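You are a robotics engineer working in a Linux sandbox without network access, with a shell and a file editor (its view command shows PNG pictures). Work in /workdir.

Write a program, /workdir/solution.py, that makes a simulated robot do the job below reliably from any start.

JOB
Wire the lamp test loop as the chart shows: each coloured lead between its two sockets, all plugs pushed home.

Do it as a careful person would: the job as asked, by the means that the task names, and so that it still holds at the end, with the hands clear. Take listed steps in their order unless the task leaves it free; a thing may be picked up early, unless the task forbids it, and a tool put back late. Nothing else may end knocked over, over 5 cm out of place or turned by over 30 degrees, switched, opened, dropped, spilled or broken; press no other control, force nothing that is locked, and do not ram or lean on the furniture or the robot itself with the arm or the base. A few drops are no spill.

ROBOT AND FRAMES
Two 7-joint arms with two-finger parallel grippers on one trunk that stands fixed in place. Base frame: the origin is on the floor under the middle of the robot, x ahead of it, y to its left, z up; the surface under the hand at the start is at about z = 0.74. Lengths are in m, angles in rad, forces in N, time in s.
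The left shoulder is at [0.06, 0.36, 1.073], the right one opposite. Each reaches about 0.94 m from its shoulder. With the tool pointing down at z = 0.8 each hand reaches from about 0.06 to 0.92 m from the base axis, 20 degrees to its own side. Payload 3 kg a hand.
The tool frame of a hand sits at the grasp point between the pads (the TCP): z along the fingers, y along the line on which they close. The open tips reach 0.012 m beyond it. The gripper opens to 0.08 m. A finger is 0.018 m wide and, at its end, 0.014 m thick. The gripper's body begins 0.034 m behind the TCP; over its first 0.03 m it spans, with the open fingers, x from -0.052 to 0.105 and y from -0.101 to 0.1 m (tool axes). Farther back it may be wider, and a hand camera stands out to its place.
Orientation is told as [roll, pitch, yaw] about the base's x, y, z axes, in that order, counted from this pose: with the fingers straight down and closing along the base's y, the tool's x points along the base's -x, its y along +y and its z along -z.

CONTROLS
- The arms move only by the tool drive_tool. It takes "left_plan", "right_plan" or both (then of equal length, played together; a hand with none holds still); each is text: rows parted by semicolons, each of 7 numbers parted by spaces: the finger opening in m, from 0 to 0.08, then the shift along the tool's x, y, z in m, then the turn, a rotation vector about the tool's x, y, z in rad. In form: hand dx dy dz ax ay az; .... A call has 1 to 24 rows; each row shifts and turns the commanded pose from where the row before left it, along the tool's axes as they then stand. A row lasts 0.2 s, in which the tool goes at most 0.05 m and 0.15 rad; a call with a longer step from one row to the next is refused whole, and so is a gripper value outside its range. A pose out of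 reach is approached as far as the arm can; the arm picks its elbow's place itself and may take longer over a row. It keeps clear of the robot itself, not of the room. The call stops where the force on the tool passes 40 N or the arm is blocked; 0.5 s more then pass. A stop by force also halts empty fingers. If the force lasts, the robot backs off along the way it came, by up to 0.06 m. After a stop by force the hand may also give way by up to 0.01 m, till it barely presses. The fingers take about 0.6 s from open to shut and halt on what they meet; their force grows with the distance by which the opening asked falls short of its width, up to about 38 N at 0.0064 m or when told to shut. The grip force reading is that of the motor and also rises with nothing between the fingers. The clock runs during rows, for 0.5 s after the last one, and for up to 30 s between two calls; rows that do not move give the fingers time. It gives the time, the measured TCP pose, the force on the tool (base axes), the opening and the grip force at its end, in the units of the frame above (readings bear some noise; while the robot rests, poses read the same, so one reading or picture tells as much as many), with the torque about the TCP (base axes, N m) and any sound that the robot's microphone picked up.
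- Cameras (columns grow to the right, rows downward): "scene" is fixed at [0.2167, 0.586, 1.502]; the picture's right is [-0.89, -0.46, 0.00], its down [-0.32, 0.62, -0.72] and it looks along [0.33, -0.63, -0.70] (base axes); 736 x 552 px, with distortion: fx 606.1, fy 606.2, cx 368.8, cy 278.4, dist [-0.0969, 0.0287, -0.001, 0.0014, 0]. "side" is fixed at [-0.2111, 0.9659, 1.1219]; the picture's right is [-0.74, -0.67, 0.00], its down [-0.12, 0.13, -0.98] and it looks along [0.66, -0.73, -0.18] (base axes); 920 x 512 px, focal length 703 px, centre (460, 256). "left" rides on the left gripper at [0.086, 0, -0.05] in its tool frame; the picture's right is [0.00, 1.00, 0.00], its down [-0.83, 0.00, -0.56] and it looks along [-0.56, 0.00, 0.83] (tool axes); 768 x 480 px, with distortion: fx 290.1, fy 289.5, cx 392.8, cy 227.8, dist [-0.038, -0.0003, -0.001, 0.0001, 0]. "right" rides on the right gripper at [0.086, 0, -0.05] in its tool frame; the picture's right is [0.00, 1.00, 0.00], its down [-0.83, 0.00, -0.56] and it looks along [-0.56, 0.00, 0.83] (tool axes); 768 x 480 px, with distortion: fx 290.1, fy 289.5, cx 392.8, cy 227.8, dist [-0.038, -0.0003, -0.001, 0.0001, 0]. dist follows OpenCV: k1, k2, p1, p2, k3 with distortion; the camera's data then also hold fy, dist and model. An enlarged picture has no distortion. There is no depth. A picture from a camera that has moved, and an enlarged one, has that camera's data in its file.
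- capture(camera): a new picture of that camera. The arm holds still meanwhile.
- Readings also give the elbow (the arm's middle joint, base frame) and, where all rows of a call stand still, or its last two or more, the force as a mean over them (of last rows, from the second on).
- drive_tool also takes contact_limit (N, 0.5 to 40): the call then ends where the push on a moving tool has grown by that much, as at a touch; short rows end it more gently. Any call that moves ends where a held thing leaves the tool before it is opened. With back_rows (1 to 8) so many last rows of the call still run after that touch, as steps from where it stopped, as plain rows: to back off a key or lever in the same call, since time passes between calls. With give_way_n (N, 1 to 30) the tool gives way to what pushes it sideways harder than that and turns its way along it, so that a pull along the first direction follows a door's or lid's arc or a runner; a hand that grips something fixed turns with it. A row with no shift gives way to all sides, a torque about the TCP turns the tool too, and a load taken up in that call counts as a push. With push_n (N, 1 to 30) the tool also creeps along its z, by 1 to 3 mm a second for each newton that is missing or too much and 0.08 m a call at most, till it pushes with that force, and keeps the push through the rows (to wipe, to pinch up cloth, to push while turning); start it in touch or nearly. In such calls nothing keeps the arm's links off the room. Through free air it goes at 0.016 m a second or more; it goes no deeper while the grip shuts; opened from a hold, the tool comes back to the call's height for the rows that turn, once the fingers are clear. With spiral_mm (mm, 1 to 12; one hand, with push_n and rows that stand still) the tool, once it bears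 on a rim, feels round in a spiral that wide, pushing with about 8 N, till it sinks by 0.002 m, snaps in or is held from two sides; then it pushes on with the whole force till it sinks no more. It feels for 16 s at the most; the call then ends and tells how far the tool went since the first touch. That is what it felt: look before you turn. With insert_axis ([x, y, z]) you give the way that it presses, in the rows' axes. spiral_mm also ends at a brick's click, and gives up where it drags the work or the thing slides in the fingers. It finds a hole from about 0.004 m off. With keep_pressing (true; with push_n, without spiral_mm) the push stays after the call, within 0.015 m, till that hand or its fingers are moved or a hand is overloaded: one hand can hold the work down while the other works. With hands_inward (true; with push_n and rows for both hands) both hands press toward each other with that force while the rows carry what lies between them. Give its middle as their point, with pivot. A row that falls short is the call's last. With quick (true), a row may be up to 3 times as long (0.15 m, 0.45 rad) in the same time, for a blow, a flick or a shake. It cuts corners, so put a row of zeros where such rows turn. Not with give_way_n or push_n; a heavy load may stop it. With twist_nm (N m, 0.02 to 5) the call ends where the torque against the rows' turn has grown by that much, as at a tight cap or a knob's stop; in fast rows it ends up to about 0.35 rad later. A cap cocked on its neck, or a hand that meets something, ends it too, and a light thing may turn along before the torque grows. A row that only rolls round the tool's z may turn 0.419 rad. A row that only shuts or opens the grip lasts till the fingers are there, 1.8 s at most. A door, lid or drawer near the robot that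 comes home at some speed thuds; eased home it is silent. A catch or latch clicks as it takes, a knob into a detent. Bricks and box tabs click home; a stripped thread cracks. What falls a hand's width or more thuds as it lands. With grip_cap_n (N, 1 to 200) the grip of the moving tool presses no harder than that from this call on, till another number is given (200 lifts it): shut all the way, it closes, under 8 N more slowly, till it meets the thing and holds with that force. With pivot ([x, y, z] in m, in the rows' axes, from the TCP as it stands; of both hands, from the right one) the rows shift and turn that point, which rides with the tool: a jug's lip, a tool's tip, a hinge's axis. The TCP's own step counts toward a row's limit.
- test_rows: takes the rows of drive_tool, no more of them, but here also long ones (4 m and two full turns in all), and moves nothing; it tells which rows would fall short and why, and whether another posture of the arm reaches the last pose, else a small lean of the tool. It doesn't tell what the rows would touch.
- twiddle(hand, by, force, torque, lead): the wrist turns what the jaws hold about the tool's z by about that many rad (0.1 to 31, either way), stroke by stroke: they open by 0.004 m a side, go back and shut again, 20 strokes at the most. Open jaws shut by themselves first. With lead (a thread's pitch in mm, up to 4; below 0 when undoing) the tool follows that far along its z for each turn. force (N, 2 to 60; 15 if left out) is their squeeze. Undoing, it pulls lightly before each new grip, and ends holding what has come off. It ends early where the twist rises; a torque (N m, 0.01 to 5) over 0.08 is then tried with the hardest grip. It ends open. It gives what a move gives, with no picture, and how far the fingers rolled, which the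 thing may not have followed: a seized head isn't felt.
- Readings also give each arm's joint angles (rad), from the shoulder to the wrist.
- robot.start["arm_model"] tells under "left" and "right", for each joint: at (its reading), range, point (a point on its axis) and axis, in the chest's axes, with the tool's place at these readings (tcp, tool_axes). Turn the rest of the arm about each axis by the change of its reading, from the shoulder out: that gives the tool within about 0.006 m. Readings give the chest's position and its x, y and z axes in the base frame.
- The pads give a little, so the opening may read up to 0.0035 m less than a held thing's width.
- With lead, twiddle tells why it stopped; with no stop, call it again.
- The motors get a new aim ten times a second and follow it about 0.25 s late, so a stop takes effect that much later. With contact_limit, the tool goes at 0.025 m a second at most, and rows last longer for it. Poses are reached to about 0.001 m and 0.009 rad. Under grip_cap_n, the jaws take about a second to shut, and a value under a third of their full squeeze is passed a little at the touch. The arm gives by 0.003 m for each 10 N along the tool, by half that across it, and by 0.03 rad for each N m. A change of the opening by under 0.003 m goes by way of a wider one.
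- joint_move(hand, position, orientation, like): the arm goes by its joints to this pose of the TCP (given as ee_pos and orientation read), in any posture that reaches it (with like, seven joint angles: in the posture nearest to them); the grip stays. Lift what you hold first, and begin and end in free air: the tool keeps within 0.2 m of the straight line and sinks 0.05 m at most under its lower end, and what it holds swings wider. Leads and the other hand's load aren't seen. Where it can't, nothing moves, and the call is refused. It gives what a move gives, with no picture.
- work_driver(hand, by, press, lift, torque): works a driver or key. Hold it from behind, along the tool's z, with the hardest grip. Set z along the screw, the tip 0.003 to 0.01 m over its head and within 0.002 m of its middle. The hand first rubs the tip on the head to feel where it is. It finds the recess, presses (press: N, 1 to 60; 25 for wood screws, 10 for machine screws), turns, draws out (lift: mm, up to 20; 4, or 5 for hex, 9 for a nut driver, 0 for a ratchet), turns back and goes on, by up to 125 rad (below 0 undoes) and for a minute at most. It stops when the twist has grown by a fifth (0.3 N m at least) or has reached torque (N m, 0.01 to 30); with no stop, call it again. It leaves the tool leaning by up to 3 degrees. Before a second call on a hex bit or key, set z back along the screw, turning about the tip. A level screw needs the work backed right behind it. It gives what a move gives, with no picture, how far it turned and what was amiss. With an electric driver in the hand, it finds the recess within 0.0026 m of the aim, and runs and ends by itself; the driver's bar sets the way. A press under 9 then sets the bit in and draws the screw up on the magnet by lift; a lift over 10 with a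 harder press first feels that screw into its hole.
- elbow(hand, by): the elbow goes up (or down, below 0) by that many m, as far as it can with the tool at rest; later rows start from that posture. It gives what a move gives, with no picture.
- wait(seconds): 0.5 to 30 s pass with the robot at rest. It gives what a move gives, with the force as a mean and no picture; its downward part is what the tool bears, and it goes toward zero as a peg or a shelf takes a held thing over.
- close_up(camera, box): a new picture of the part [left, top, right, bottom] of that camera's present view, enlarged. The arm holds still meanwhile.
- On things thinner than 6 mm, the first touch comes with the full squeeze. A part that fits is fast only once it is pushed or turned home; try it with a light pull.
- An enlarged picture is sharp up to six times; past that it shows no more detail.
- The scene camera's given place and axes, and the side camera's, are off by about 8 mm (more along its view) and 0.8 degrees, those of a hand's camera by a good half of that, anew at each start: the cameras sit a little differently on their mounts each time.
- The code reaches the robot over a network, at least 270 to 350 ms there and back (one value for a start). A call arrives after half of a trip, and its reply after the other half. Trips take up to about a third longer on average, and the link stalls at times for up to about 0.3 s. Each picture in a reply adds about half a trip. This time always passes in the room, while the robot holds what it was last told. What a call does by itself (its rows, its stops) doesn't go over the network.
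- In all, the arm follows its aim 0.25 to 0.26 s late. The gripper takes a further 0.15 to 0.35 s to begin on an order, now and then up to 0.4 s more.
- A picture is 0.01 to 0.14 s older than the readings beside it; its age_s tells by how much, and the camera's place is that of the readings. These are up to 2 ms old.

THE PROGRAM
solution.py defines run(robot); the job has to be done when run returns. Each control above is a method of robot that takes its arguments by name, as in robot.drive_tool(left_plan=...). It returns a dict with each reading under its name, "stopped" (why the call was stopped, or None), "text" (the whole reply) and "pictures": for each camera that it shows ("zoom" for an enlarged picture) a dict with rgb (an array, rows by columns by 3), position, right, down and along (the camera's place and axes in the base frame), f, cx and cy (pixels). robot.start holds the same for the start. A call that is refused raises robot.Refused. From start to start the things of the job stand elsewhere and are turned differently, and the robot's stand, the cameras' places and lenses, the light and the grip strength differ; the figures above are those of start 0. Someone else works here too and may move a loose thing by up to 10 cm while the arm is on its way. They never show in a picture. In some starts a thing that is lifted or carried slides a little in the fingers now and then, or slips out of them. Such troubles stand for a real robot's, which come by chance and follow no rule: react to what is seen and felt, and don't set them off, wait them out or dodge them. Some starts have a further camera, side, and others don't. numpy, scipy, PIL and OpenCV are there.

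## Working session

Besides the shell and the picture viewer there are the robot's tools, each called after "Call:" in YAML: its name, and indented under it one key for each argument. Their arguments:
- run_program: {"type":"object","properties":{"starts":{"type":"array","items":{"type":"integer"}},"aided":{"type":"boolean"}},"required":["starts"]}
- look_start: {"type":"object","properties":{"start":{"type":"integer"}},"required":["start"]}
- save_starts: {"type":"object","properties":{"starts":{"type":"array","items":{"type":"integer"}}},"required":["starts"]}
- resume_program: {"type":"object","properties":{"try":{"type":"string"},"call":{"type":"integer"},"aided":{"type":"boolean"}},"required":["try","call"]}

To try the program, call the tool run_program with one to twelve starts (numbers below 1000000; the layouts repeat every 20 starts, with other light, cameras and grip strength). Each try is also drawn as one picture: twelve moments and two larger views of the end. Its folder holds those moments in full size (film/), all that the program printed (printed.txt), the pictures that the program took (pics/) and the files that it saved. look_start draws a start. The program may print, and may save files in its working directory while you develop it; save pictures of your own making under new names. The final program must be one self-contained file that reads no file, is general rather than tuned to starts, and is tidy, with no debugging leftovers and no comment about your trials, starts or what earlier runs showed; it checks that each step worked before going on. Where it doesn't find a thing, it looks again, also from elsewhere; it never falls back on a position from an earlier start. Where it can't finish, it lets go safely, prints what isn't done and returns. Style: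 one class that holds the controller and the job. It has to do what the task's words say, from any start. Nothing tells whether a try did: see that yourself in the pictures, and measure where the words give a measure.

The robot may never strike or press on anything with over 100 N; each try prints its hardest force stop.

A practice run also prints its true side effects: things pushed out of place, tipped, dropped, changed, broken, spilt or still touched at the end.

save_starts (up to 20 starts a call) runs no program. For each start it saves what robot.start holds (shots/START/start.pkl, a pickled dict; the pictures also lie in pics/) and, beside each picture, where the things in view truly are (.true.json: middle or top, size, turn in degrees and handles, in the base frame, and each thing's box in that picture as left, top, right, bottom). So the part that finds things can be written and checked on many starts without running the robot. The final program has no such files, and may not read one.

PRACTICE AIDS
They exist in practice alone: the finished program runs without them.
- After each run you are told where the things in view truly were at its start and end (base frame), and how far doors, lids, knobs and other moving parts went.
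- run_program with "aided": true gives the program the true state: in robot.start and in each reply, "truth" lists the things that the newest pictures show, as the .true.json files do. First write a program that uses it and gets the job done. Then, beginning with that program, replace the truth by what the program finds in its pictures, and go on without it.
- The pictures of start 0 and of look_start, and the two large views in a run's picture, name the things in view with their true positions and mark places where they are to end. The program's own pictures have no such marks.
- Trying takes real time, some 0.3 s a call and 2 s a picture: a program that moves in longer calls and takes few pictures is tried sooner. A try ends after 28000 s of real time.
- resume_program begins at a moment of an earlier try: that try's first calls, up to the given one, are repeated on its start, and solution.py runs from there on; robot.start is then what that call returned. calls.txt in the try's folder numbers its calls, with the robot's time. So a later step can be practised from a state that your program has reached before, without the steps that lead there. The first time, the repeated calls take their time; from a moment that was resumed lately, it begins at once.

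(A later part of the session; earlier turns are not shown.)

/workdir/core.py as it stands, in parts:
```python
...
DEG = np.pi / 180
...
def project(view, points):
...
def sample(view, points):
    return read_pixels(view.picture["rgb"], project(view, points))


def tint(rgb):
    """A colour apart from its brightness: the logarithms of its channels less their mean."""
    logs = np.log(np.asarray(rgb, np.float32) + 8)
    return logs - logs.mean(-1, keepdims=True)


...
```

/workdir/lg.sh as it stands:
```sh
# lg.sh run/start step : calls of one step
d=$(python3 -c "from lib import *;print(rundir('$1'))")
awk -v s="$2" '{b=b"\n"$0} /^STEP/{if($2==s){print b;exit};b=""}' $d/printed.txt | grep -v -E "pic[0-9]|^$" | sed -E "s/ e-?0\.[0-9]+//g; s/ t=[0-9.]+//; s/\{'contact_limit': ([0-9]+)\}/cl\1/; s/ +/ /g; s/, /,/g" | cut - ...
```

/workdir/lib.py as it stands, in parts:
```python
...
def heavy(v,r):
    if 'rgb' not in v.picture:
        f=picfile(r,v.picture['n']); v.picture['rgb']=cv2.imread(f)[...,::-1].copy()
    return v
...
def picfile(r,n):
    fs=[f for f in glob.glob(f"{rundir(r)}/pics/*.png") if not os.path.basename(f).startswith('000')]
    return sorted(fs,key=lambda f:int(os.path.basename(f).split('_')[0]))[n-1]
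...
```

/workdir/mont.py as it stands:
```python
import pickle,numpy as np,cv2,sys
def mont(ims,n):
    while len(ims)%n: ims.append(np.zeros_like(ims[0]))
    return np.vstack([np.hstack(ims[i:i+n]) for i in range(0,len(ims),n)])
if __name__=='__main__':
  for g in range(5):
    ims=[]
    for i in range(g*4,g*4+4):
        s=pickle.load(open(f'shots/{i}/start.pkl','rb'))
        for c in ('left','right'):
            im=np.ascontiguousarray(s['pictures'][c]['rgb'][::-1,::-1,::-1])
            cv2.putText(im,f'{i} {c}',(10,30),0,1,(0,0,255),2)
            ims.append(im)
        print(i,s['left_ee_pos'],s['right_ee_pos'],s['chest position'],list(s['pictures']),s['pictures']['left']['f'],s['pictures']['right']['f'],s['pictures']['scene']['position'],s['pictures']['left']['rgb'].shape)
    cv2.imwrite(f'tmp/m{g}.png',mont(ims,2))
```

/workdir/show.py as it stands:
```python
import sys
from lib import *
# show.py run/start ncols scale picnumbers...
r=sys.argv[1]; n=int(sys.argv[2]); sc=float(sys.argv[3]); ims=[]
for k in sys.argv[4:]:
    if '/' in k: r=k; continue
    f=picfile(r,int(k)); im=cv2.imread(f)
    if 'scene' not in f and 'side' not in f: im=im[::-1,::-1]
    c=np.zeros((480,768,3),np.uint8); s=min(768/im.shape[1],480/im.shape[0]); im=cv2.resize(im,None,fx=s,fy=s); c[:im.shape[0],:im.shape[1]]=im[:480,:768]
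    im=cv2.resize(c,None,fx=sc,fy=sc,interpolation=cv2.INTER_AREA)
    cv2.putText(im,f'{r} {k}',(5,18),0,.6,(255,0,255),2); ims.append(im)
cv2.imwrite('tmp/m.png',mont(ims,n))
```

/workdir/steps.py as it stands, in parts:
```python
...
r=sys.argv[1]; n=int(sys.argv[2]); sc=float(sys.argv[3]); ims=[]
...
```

```bash
cd /workdir && bash lg.sh 17/56 9 14 | cut -c1-200; echo; bash lg.sh 17/56 12 14 | cut -c1-220; cat steps.py
```

```text
 again [1. 0.]
 #198 drive l [0.5411,0.0754,0.7692] o[ 0 -15 -40] F[0.0,-0.3,0.1] w0.0245 
 #199 drive l [0.5406,0.0726,0.7552] o[ 0 -15 -40] F[-0.7,1.3,0.5] w0.0245 cl4 
 #200 drive l [0.5406,0.0726,0.7552] o[ 0 -15 -40] F[0.8,-0.6,-0.3] w0.0116 
 #201 drive l [0.5408,0.0728,0.8702] o[ 0 -15 -40] F[0.0,-0.3,-0.5] w0.0116 
 #202 drive l [0.6163,0.044,0.8712] o[ 0 -15 0] F[-0.8,0.1,-1.2] w0.0116 
 #203 drive l [0.617,0.0436,0.7893] o[ 0 -15 0] F[-0.3,-0.1,-0.3] w0.0116 
 #204 drive l [0.637,0.0435,0.7896] o[ 0 -15 0] F[0.1,0.0,-0.1] w0.0116 
 #205 drive l [0.637,0.0435,0.7907] o[ 0 -15 0] F[-0.4,-1.1,0.0] w0.0116 
 #206 drive l [0.6571,0.0442,0.789] o[ 0 -14 0] F[3.3,-1.0,-2.7] w0.0116 cl6 STOP r12: touch 
 #207 drive l [0.6661,0.044,0.7894] o[ 0 -14 0] F[-15.5,3.0,-0.2] w0.0116 cl20 ['heard: snap']
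 #208 drive l [0.6666,0.044,0.7896] o[ 0 -14 0] F[0.4,0.0,-0.2] w0.0259 
 #209 drive l [0.6614,0.045,0.891] o[ 0 -15 0] F[-0.7,0.6,-0.9] w0.0259 
STEP 9 red l al=0.000 at [0.54 0.074] yaw=-40 sk=0 en=0.00 plug_in l=15 c=0.20/0.04 -> socket 2 

 #248 joint l [0.3899,0.3602,1.0602] o[0 0 0] F[-0.7,-0.3,1.0] w0.0165 
 #249 joint r [0.445,-0.0372,0.8702] o[ 0 -15 114] F[0.7,0.7,0.3] w0.0158 
 again [ 0. -0.]
 #251 drive r [0.4459,-0.0355,0.7709] o[ 0 -15 114] F[0.3,0.0,-0.1] w0.0158 
 #252 drive r [0.4462,-0.0374,0.7543] o[ 0 -15 114] F[0.2,-0.3,0.5] w0.0158 cl4 STOP r7: the force on the tool passed its limit at 40 N 
 #253 drive r [0.4462,-0.0373,0.7543] o[ 0 -15 114] F[-0.9,0.0,0.2] w0.0029 
 #254 drive r [0.5245,-0.038,1.1739] o[ 0 -15 114] F[0.2,-0.4,-0.1] w0.0028 cl5 
 #255 drive r [0.5257,0.0003,1.1675] o[ 0 -15 125] F[-0.2,-0.4,-0.7] w0.0028 
 #256 drive r [0.5247,-0.0002,1.1701] o[ 0 -15 125] F[0.3,0.9,0.2] w0.0028 
 #257 drive r [0.5255,-0.2385,0.9022] o[ 0 -15 125] F[-0.6,0.4,-0.3] w0.0028 
 #258 drive r [0.5257,-0.3573,0.7681] o[ 0 -15 125] F[0.7,0.1,-0.2] w0.0028 
 #259 drive r [0.5257,-0.3571,0.7681] o[ 0 -15 125] F[0.5,-0.8,0.3] w0.0169 
 #260 drive r [0.5251,-0.3584,0.8916] o[ 0 -15 125] F[-0.1,0.4,-0.4] w0.0169 
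STEP 12 blue r al=0.170 at [ 0.445 -0.037] yaw=114 sk=0 en=0.00 hang_and_lay l=15 c=2.53/0.04 -> [ 0.525 -0.36 ] yaw=125 
# steps.py run/start ncols scale [first last]
import sys
from core import *
from lib import *
r=sys.argv[1]; n=int(sys.argv[2]); sc=float(sys.argv[3]); ims=[]
def add(r,sel):
    D=pickle.load(open(rundir(r)+'/log.pkl','rb')); S=D['sockets']; face=S[:,0].min(); yc=S[:,1].mean()
    for i in (range(len(D['steps'])) if sel is None else sel):
        if i>=len(D['steps']): break
        st=D['steps'][i]
        im,px=topview([heavy(v,r) for v in st['views'].values()],face,yc,dx=.04,h=340,wd=860)
        for p in st['plugs']: p.cable=[]; drawplug(im,px,p)
        if st['grip'] is not None:
            g=st['grip']; a=.02*heading(g[3]+np.pi/2)
            cv2.line(im,px(g[:2]-a),px(g[:2]+a),(255,0,255),3); cv2.arrowedLine(im,px(g),px(st['goal']),(255,0,255),1,tipLength=.04)
        im=cv2.resize(im,None,fx=sc,fy=sc,interpolation=cv2.INTER_AREA)
        cv2.putText(im,f"{r} {i}{' MISS' if st.get('miss') else ''}",(5,im.shape[0]-6),0,.5,(255,255,255),1); ims.append(im)
if len(sys.argv)==4: add(r,None)
for k in sys.argv[4:]:
    if '/' in k: r=k
    elif ':' in k: add(r,range(*map(int,k.split(':'))))
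    else: add(r,[int(k)])
cv2.imwrite('tmp/m.png',mont(ims,n))
```

```bash
cd /workdir && cat > snapstat.py <<'E'
import re,glob,sys,numpy as np
rows=[]
for f in sorted(sum([glob.glob(f'runs/{int(a):03d}_*/printed.txt') for a in sys.argv[1:]],[])):
    t=open(f).read(); face=float(re.search(r"CHART .*\] ([\d.]+)",t).group(1))
    for l in t.split('\n'):
        if 'heard: snap' in l:
            m=re.search(r"[lr] \[([-\d.]+), ([-\d.]+), ([-\d.]+)\] o\[[^\]]*\] F\[([-\d.]+), ([-\d.]+), ([-\d.]+)\]",l)
            kind='sp' if 'spiral' in l else 'cl20' if ': 20' in l else 'cl6' if ': 6' in l else 'other'
            rows.append((kind,(float(m.group(1))-(face-.0185))*1000,float(m.group(4))))
for k in('cl6','sp','cl20','other'):
    a=np.array([r[1:] for r in rows if r[0]==k])
    if len(a): print(k,len(a),'dx',np.percentile(a[:,0],[0,10,50,90,100]).round(1),'Fx',np.percentile(a[:,1],[0,10,50,90,100]).round(1))
E
python3 snapstat.py 15 16 17; python3 steps.py 17/57 4 .45 7:14 17/58 1:10
```

```text
sp 38 dx [-4.1 -1.2 -0.2  1.3  3.2] Fx [-3.1 -2.3 -0.9 -0.3  0.2]
cl20 144 dx [-4.1 -1.3 -0.1  1.2  2.7] Fx [-18.6 -16.3  -1.    0.3   1.9]
```

View /workdir/tmp/m.png

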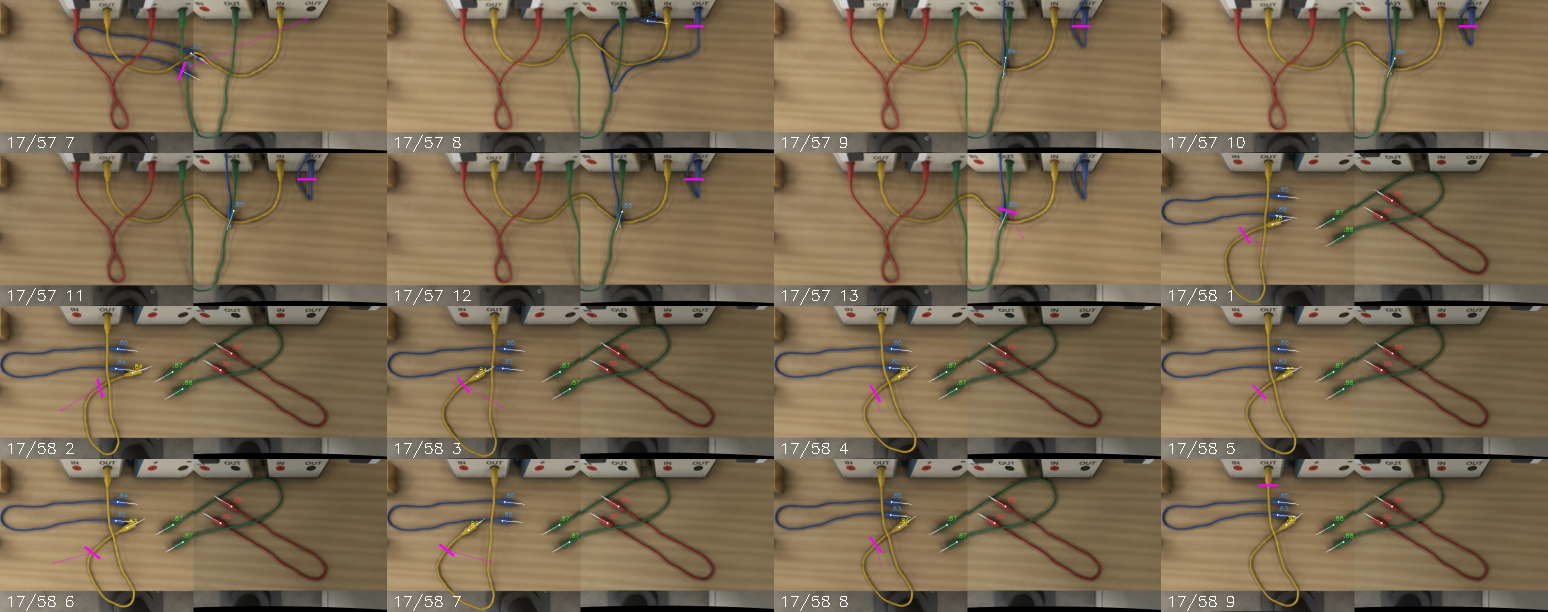

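```bash
cd /workdir && bash lg.sh 17/57 8 20 | cut -c1-150 | sed -n 5,12p; echo; bash lg.sh 17/57 9 20 | cut -c1-150 | sed -n 5,12p; ls runs/017_start57/film; python3 - <<'E'
import cv2,glob,numpy as np
f=sorted(glob.glob('/workdir/runs/017_start57/film/*'))
p=sorted(glob.glob('/workdir/runs/017_start57/pics/*right.png'))
a=cv2.imread(p[-1]); b=cv2.imread('/workdir/runs/017_start57/film.png')[600:,640:]
cv2.imwrite('/workdir/tmp/m.png',np.hstack([cv2.resize(a,(640,400)),b]))
E
```

```text
 #193 drive r [0.6158,-0.3116,0.7917] o[ 0 -15 0] F[-0.3,-0.2,0.3] w0.0254 cl4 
 #194 drive r [0.6158,-0.3118,0.7918] o[ 0 -15 0] F[0.7,-0.9,0.4] w0.0116 
 #195 drive r [0.5753,-0.3117,0.7907] o[ 0 -15 0] F[-0.5,-0.2,0.3] w0.0116 ['heard: pop']
 #196 drive r [0.5699,-0.1305,1.2908] o[ 0 -15 0] F[0.2,0.8,0.2] w0.0116 cl5 
 #197 drive r [0.5733,-0.2697,0.9644] o[ 0 -15 0] F[1.1,0.0,-1.1] w0.0116 
 #198 drive r [0.5756,-0.3095,0.8687] o[ 0 -15 0] F[-1.2,-0.5,0.2] w0.0116 
 #199 drive r [0.5746,-0.31,0.8698] o[ 0 -15 0] F[0.3,0.0,0.1] w0.0116 
 #200 drive r [0.5681,-0.3123,0.8694] o[ 0 -15 0] F[0.2,-0.2,0.0] w0.0116 

 #215 drive r [0.619,-0.3113,0.7908] o[ 0 -15 0] F[-0.5,0.5,0.3] w0.0255 cl4 
 #216 drive r [0.6191,-0.3118,0.791] o[ 0 -15 0] F[-1.8,1.5,1.2] w0.0115 
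 #217 drive r [0.579,-0.3117,0.7907] o[ 0 -15 0] F[-0.3,0.0,0.7] w0.0115 ['heard: pop']
 #218 drive r [0.5634,-0.1309,1.2912] o[ 0 -15 0] F[0.6,0.0,-0.6] w0.0115 cl5 
 #219 drive r [0.5806,-0.2703,0.9636] o[ 0 -15 0] F[-0.5,-2.0,0.2] w0.0115 
 #220 drive r [0.5849,-0.311,0.8683] o[ 0 -15 0] F[-0.3,0.2,0.2] w0.0115 
 #221 drive r [0.5839,-0.3116,0.8702] o[ 0 -15 0] F[0.9,-0.8,-0.4] w0.0115 
 #222 drive r [0.568,-0.3121,0.8697] o[ 0 -15 0] F[0.5,0.0,-1.0] w0.0115 
00_0s.png
01_37s.png
02_65s.png
03_103s.png
04_147s.png
05_188s.png
06_281s.png
07_353s.png
08_503s.png
09_728s.png
10_810s.png
11_934s.png
```

View /workdir/tmp/m.png

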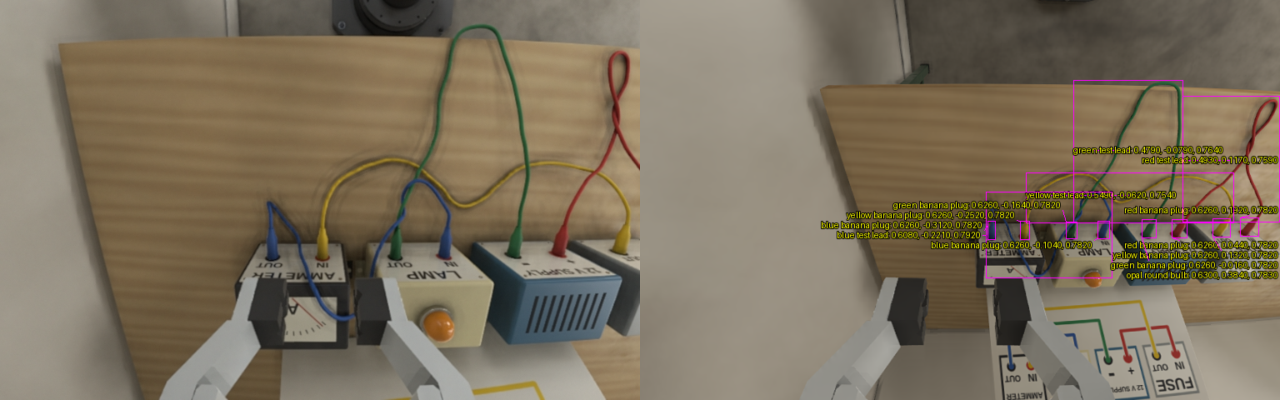

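```bash
cd /workdir && python3 steps.py 16/40 4 .45 12 13 16 19 16/44 12:19 16/52 2 3 8 9 10; grep -B12 -m1 UNSEEN runs/016_start52/printed.txt | cut -c1-230 | sed 's/, /,/g'
```

```text
  #171 drive t=475.7 l [0.5749,0.2038,1.1402] o[  0 -15 -98] F[-0.1,0.5,-0.5] w0.0023 e0.3496 {'contact_limit': 5}  
  #172 drive t=479.0 l [0.5754,-0.1497,1.1373] o[  0 -15 -98] F[0.3,-0.3,0.6] w0.0023 e0.2263   
  #173 drive t=481.6 l [0.5739,-0.1496,1.1408] o[  0 -15 -98] F[0.7,-0.4,-0.7] w0.0023 e0.2318   
  #174 drive t=487.3 l [0.5735,0.0826,0.8808] o[  0 -15 -98] F[0.3,0.5,-0.5] w0.0023 e0.2963   
  #175 drive t=490.3 l [0.5756,0.1794,0.7713] o[  0 -15 -97] F[0.1,-0.1,1.4] w0.0023 e0.3171   
  #176 drive t=491.8 l [0.5755,0.1794,0.7713] o[  0 -15 -98] F[-0.1,-0.5,-0.1] w0.0163 e0.3171   
  #177 drive t=494.1 l [0.5763,0.1788,0.8898] o[  0 -15 -98] F[0.2,-0.3,-1.0] w0.0163 e0.3257   
STEP 7 blue l al=0.200 at [0.603 0.205] yaw=-98 sk=-8 en=0.00 hang_and_lay l=15 c=2.55/0.05 -> [0.575 0.18 ] yaw=-97 
  #178 joint t=497.9 l [0.65,0.1303,0.9746] o[ 0 21  0] F[0.2,0.4,-0.6] w0.0163 e0.2808   
  #179 joint t=500.8 r [0.6491,-0.2495,0.9751] o[ 0 21  0] F[-0.3,0.5,0.1] w0.0256 e-0.3257   
  #180 pic40 left
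  #181 pic41 right
UNSEEN {0}
```

View /workdir/tmp/m.png

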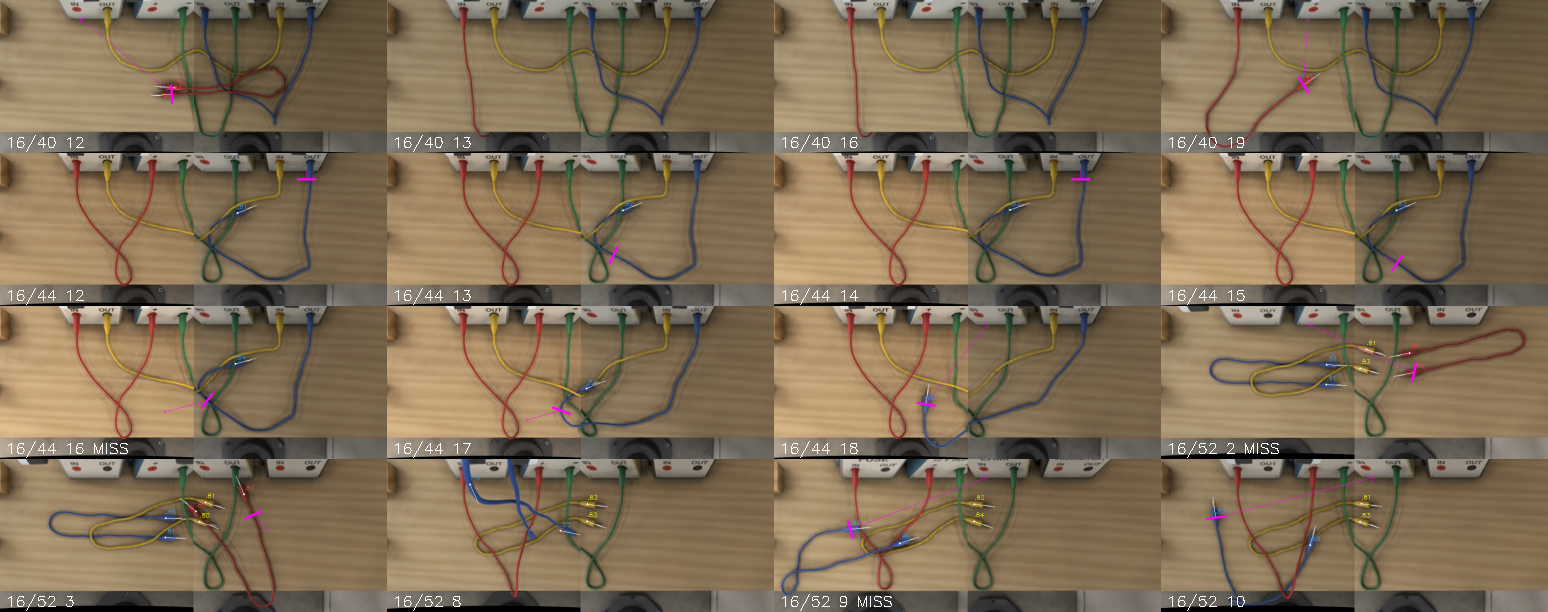

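```bash
cd /workdir && python3 show.py 16/52 2 .8 40 42; ls runs/016_start52/pics | sed -n 80,92p
```

```text
183_zoom.png
199_left.json
199_left.png
200_right.json
200_right.png
204_zoom.json
204_zoom.png
219_left.json
219_left.png
220_right.json
220_right.png
223_left.json
223_left.png
```

View /workdir/tmp/m.png

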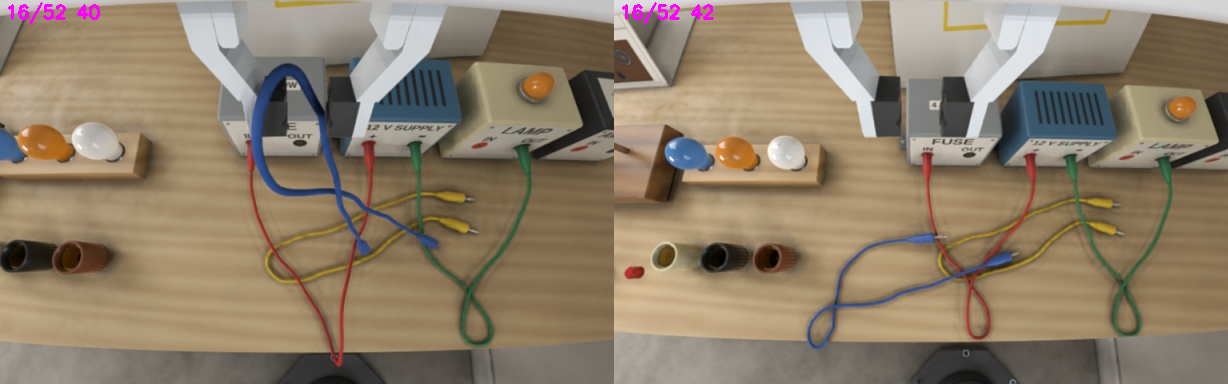

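```bash
cd /workdir && cat lib.py | head -40; python3 - <<'E'
import json,glob
print(open(glob.glob('/workdir/runs/016_start52/pics/180_left.json')[0]).read()[:700])
E
```

```text
import json,glob,cv2,numpy as np,os
from mont import mont
def loadpic(f):
    p=json.load(open(f[:-4]+'.json')); p['rgb']=cv2.imread(f)[...,::-1].copy(); return p
import pickle
def rundir(r):
    r=str(r)
    if os.path.isdir(f'runs/{r}'): return f'runs/{r}'
    a,b=r.split('/'); return f'runs/{int(a):03d}_start{b}'
def heavy(v,r):
    if 'rgb' not in v.picture:
        f=picfile(r,v.picture['n']); v.picture['rgb']=cv2.imread(f)[...,::-1].copy()
    return v
def old_surveys():
    out={}
    for d in sorted(glob.glob('runs/008_*')):
        D=pickle.load(open(d+'/log.pkl','rb'))
        for v in D['survey'].values(): heavy(v,d[5:])
        out[d[5:]]=(D['sockets'],list(D['survey'].values()))
    for r in ('007_start10','007_start16'):
        D=pickle.load(open(f'runs/{r}/log.pkl','rb')); out[r]=(D['sockets'],D['survey'])
    return out
def picfile(r,n):
    fs=[f for f in glob.glob(f"{rundir(r)}/pics/*.png") if not os.path.basename(f).startswith('000')]
    return sorted(fs,key=lambda f:int(os.path.basename(f).split('_')[0]))[n-1]
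BGR=dict(red=(60,60,255),yellow=(0,255,255),green=(60,255,60),blue=(255,160,60))
def topview(V,face,yc,dx=.03,h=350,wd=900):
    import core
    X,Y=np.meshgrid(face+dx-np.arange(h)*.001,yc+wd/2000-np.arange(wd)*.001,indexing='ij')
    P=np.stack([X,Y,np.full_like(X,.746)],-1)
    m=[core.sample(v,P) for v in V]
    im=np.where((Y>yc)[...,None],m[0],m[-1]).astype(np.uint8)[...,::-1].copy()
    px=lambda p:(int(round((yc+wd/2000-p[1])*1000)),int(round((face+dx-p[0])*1000)))
    return im,px
def drawplug(im,px,p):
    import core
    cv2.line(im,px(p.place),px(p.place+.045*core.heading(p.yaw)),(255,255,255),1); cv2.circle(im,px(p.place),2,(255,255,255),-1)
    cv2.putText(im,f'{p.score:.2f}'[1:],px(p.place+[.01,0]),0,.45,BGR[p.colour],1)
    for q in getattr(p,'cable',[])[::2]: cv2.circle(im,px(q),1,(255,255,255),-1)Traceback (most recent call last):
  File "<stdin>", line 2, in <module>
IndexError: list index out of range
```

```bash
cd /workdir && cat > hook.py <<'E'
import re,sys
from core import *
from lib import *
out=[]
def pads(w):
    return np.array([[(0.009, side*(w/2+y), z) for y in np.linspace(0.001,0.005,4) for z in np.linspace(-0.008,0.009,10)] for side in (1,-1)])
for d in sorted(sum([glob.glob(f'runs/{int(a):03d}_*') for a in sys.argv[1:]],[])):
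    r=d[5:]; D=pickle.load(open(d+'/log.pkl','rb')); W={}; w={}
    for l in open(d+'/printed.txt'):
        m=re.search(r" ([lr]) \[.* w([\d.]+) e",l)
        if m: w[m.group(1)]=float(m.group(2))
        m=re.search(r"pic(\d+) (l|r)",l)
        if m: W[int(m.group(1))]=w.get(m.group(2))
    for i,st in enumerate(D['steps']):
        for h,v in st['views'].items():
            heavy(v,r); p=v.picture
            C=np.array([p['right'],p['down'],p['along']]).T; M=np.array([[0,1,0],[-.829,0,-.559],[-.559,0,.829]]).T
            A=C@M.T; tcp=np.array(p['position'])-A@[.086,0,-.05]
            P=tcp+pads(W[p['n']])@A.T
            t=tint(sample(v,P)); dv=np.linalg.norm(t-np.median(t,(0,1)),axis=-1)
            out.append(((dv>.3).mean(1).max(),(dv>.2).mean(1).max(),r,i,h,project(v,P),p['n'])); del p['rgb']
out.sort(key=lambda o:-o[0]-o[1]); ims=[]
for o in out[:8]:
    print(o[:5]); im=cv2.imread(picfile(o[2],o[6]))
    for q in o[5].reshape(-1,2): cv2.circle(im,tuple(q.round().astype(int).tolist()),0,(255,0,255))
    ims.append(im[240:440,240:540][::-1,::-1])
print(len(out)); cv2.imwrite('tmp/m.png',mont(ims,4))
E
python3 hook.py 9 14 15 16 17
```

```text
(np.float64(0.25), np.float64(0.275), '014_start50', 59, 'right')
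(np.float64(0.225), np.float64(0.225), '014_start50', 60, 'right')
(np.float64(0.05), np.float64(0.05), '016_start52', 8, 'left')
(np.float64(0.0), np.float64(0.025), '014_start50', 8, 'left')
(np.float64(0.0), np.float64(0.025), '014_start50', 9, 'left')
(np.float64(0.0), np.float64(0.0), '009_start20', 0, 'left')
(np.float64(0.0), np.float64(0.0), '009_start20', 0, 'right')
(np.float64(0.0), np.float64(0.0), '009_start20', 1, 'left')
1248
```

View /workdir/tmp/m.png

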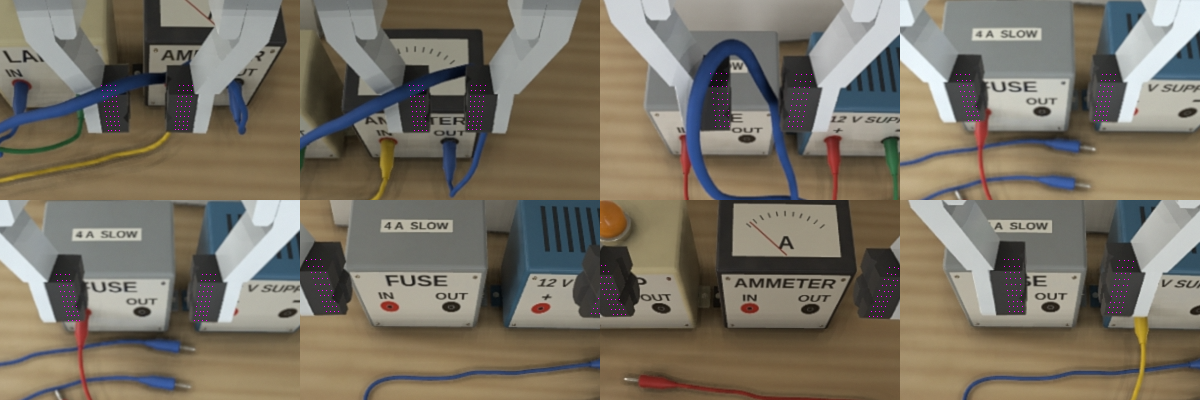

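```bash
cd /workdir && cat > afstat.py <<'E'
import re,sys
from core import *
from lib import *
CH=['red','yellow','red','green','blue','green','yellow','blue']
for d in sorted(sum([glob.glob(f'runs/{int(a):03d}_*') for a in sys.argv[1:]],[])):
    D=pickle.load(open(d+'/log.pkl','rb')); S=D['sockets']; face=S[:,0].min(); T=open(d+'/printed.txt').read()
    for m in re.finditer(r"STEP (\d+) AFRESH \w+ socket (\d) top \[ *([-\d.]+) +([-\d.]+)",T):
        i,k,y=int(m.group(1)),int(m.group(2)),float(m.group(4))
        p=[q for q in D['steps'][i+1]['plugs'] if q.colour==CH[k]]
        nx=re.search(rf"STEP {i+1} .*",T); nx='OK' if nx and 'plug_in' in nx.group(0) and CH[k] in nx.group(0) else '--'
        print(d[-3:],i,'s',k,f'aside {y-S[k,1]:+.2f}',f'-> back {face-p[0].place[0]:.3f} dy {p[0].place[1]-S[k,1]:+.3f} yaw {p[0].yaw/DEG:.0f}' if p else 'none',nx)
E
python3 afstat.py 15 16 17 | sort -k6,6
```

```text
t21 5 s 6 aside +0.18 -> back 0.150 dy +0.149 yaw 154 --
t21 7 s 6 aside +0.18 -> back 0.170 dy +0.206 yaw 108 OK
t25 6 s 2 aside +0.18 -> back 0.105 dy +0.191 yaw 60 OK
t27 9 s 2 aside +0.18 -> back 0.125 dy +0.107 yaw 38 OK
t44 12 s 7 aside +0.18 -> back 0.087 dy +0.157 yaw -68 --
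t44 14 s 7 aside +0.18 -> back 0.087 dy +0.158 yaw -68 --
t44 6 s 2 aside +0.18 -> back 0.104 dy +0.071 yaw -50 OK
t57 10 s 7 aside +0.18 -> back 0.088 dy +0.163 yaw 160 --
t57 11 s 7 aside +0.18 -> back 0.090 dy +0.160 yaw 162 --
t57 12 s 7 aside +0.18 -> back 0.088 dy +0.164 yaw 156 --
t57 8 s 7 aside +0.18 -> back 0.088 dy +0.168 yaw 172 --
t57 9 s 7 aside +0.18 -> back 0.089 dy +0.163 yaw 158 --
t40 7 s 4 aside +0.25 -> back 0.119 dy +0.174 yaw 78 --
t52 15 s 6 aside +0.25 -> back 0.072 dy +0.220 yaw 40 --
t52 5 s 2 aside +0.25 -> back 0.147 dy +0.245 yaw 92 OK
t40 15 s 0 aside -0.18 none --
t40 18 s 0 aside -0.18 -> back 0.148 dy -0.138 yaw -56 OK
t53 11 s 0 aside -0.18 -> back 0.136 dy -0.321 yaw -82 --
t58 9 s 1 aside -0.18 -> back 0.140 dy -0.127 yaw 4 OK
t51 1 s 1 aside -0.25 -> back 0.172 dy -0.187 yaw -78 OK
t58 16 s 0 aside -0.25 -> back 0.127 dy -0.250 yaw -56 OK
t58 20 s 4 aside -0.25 -> back 0.135 dy -0.247 yaw -84 OK
```

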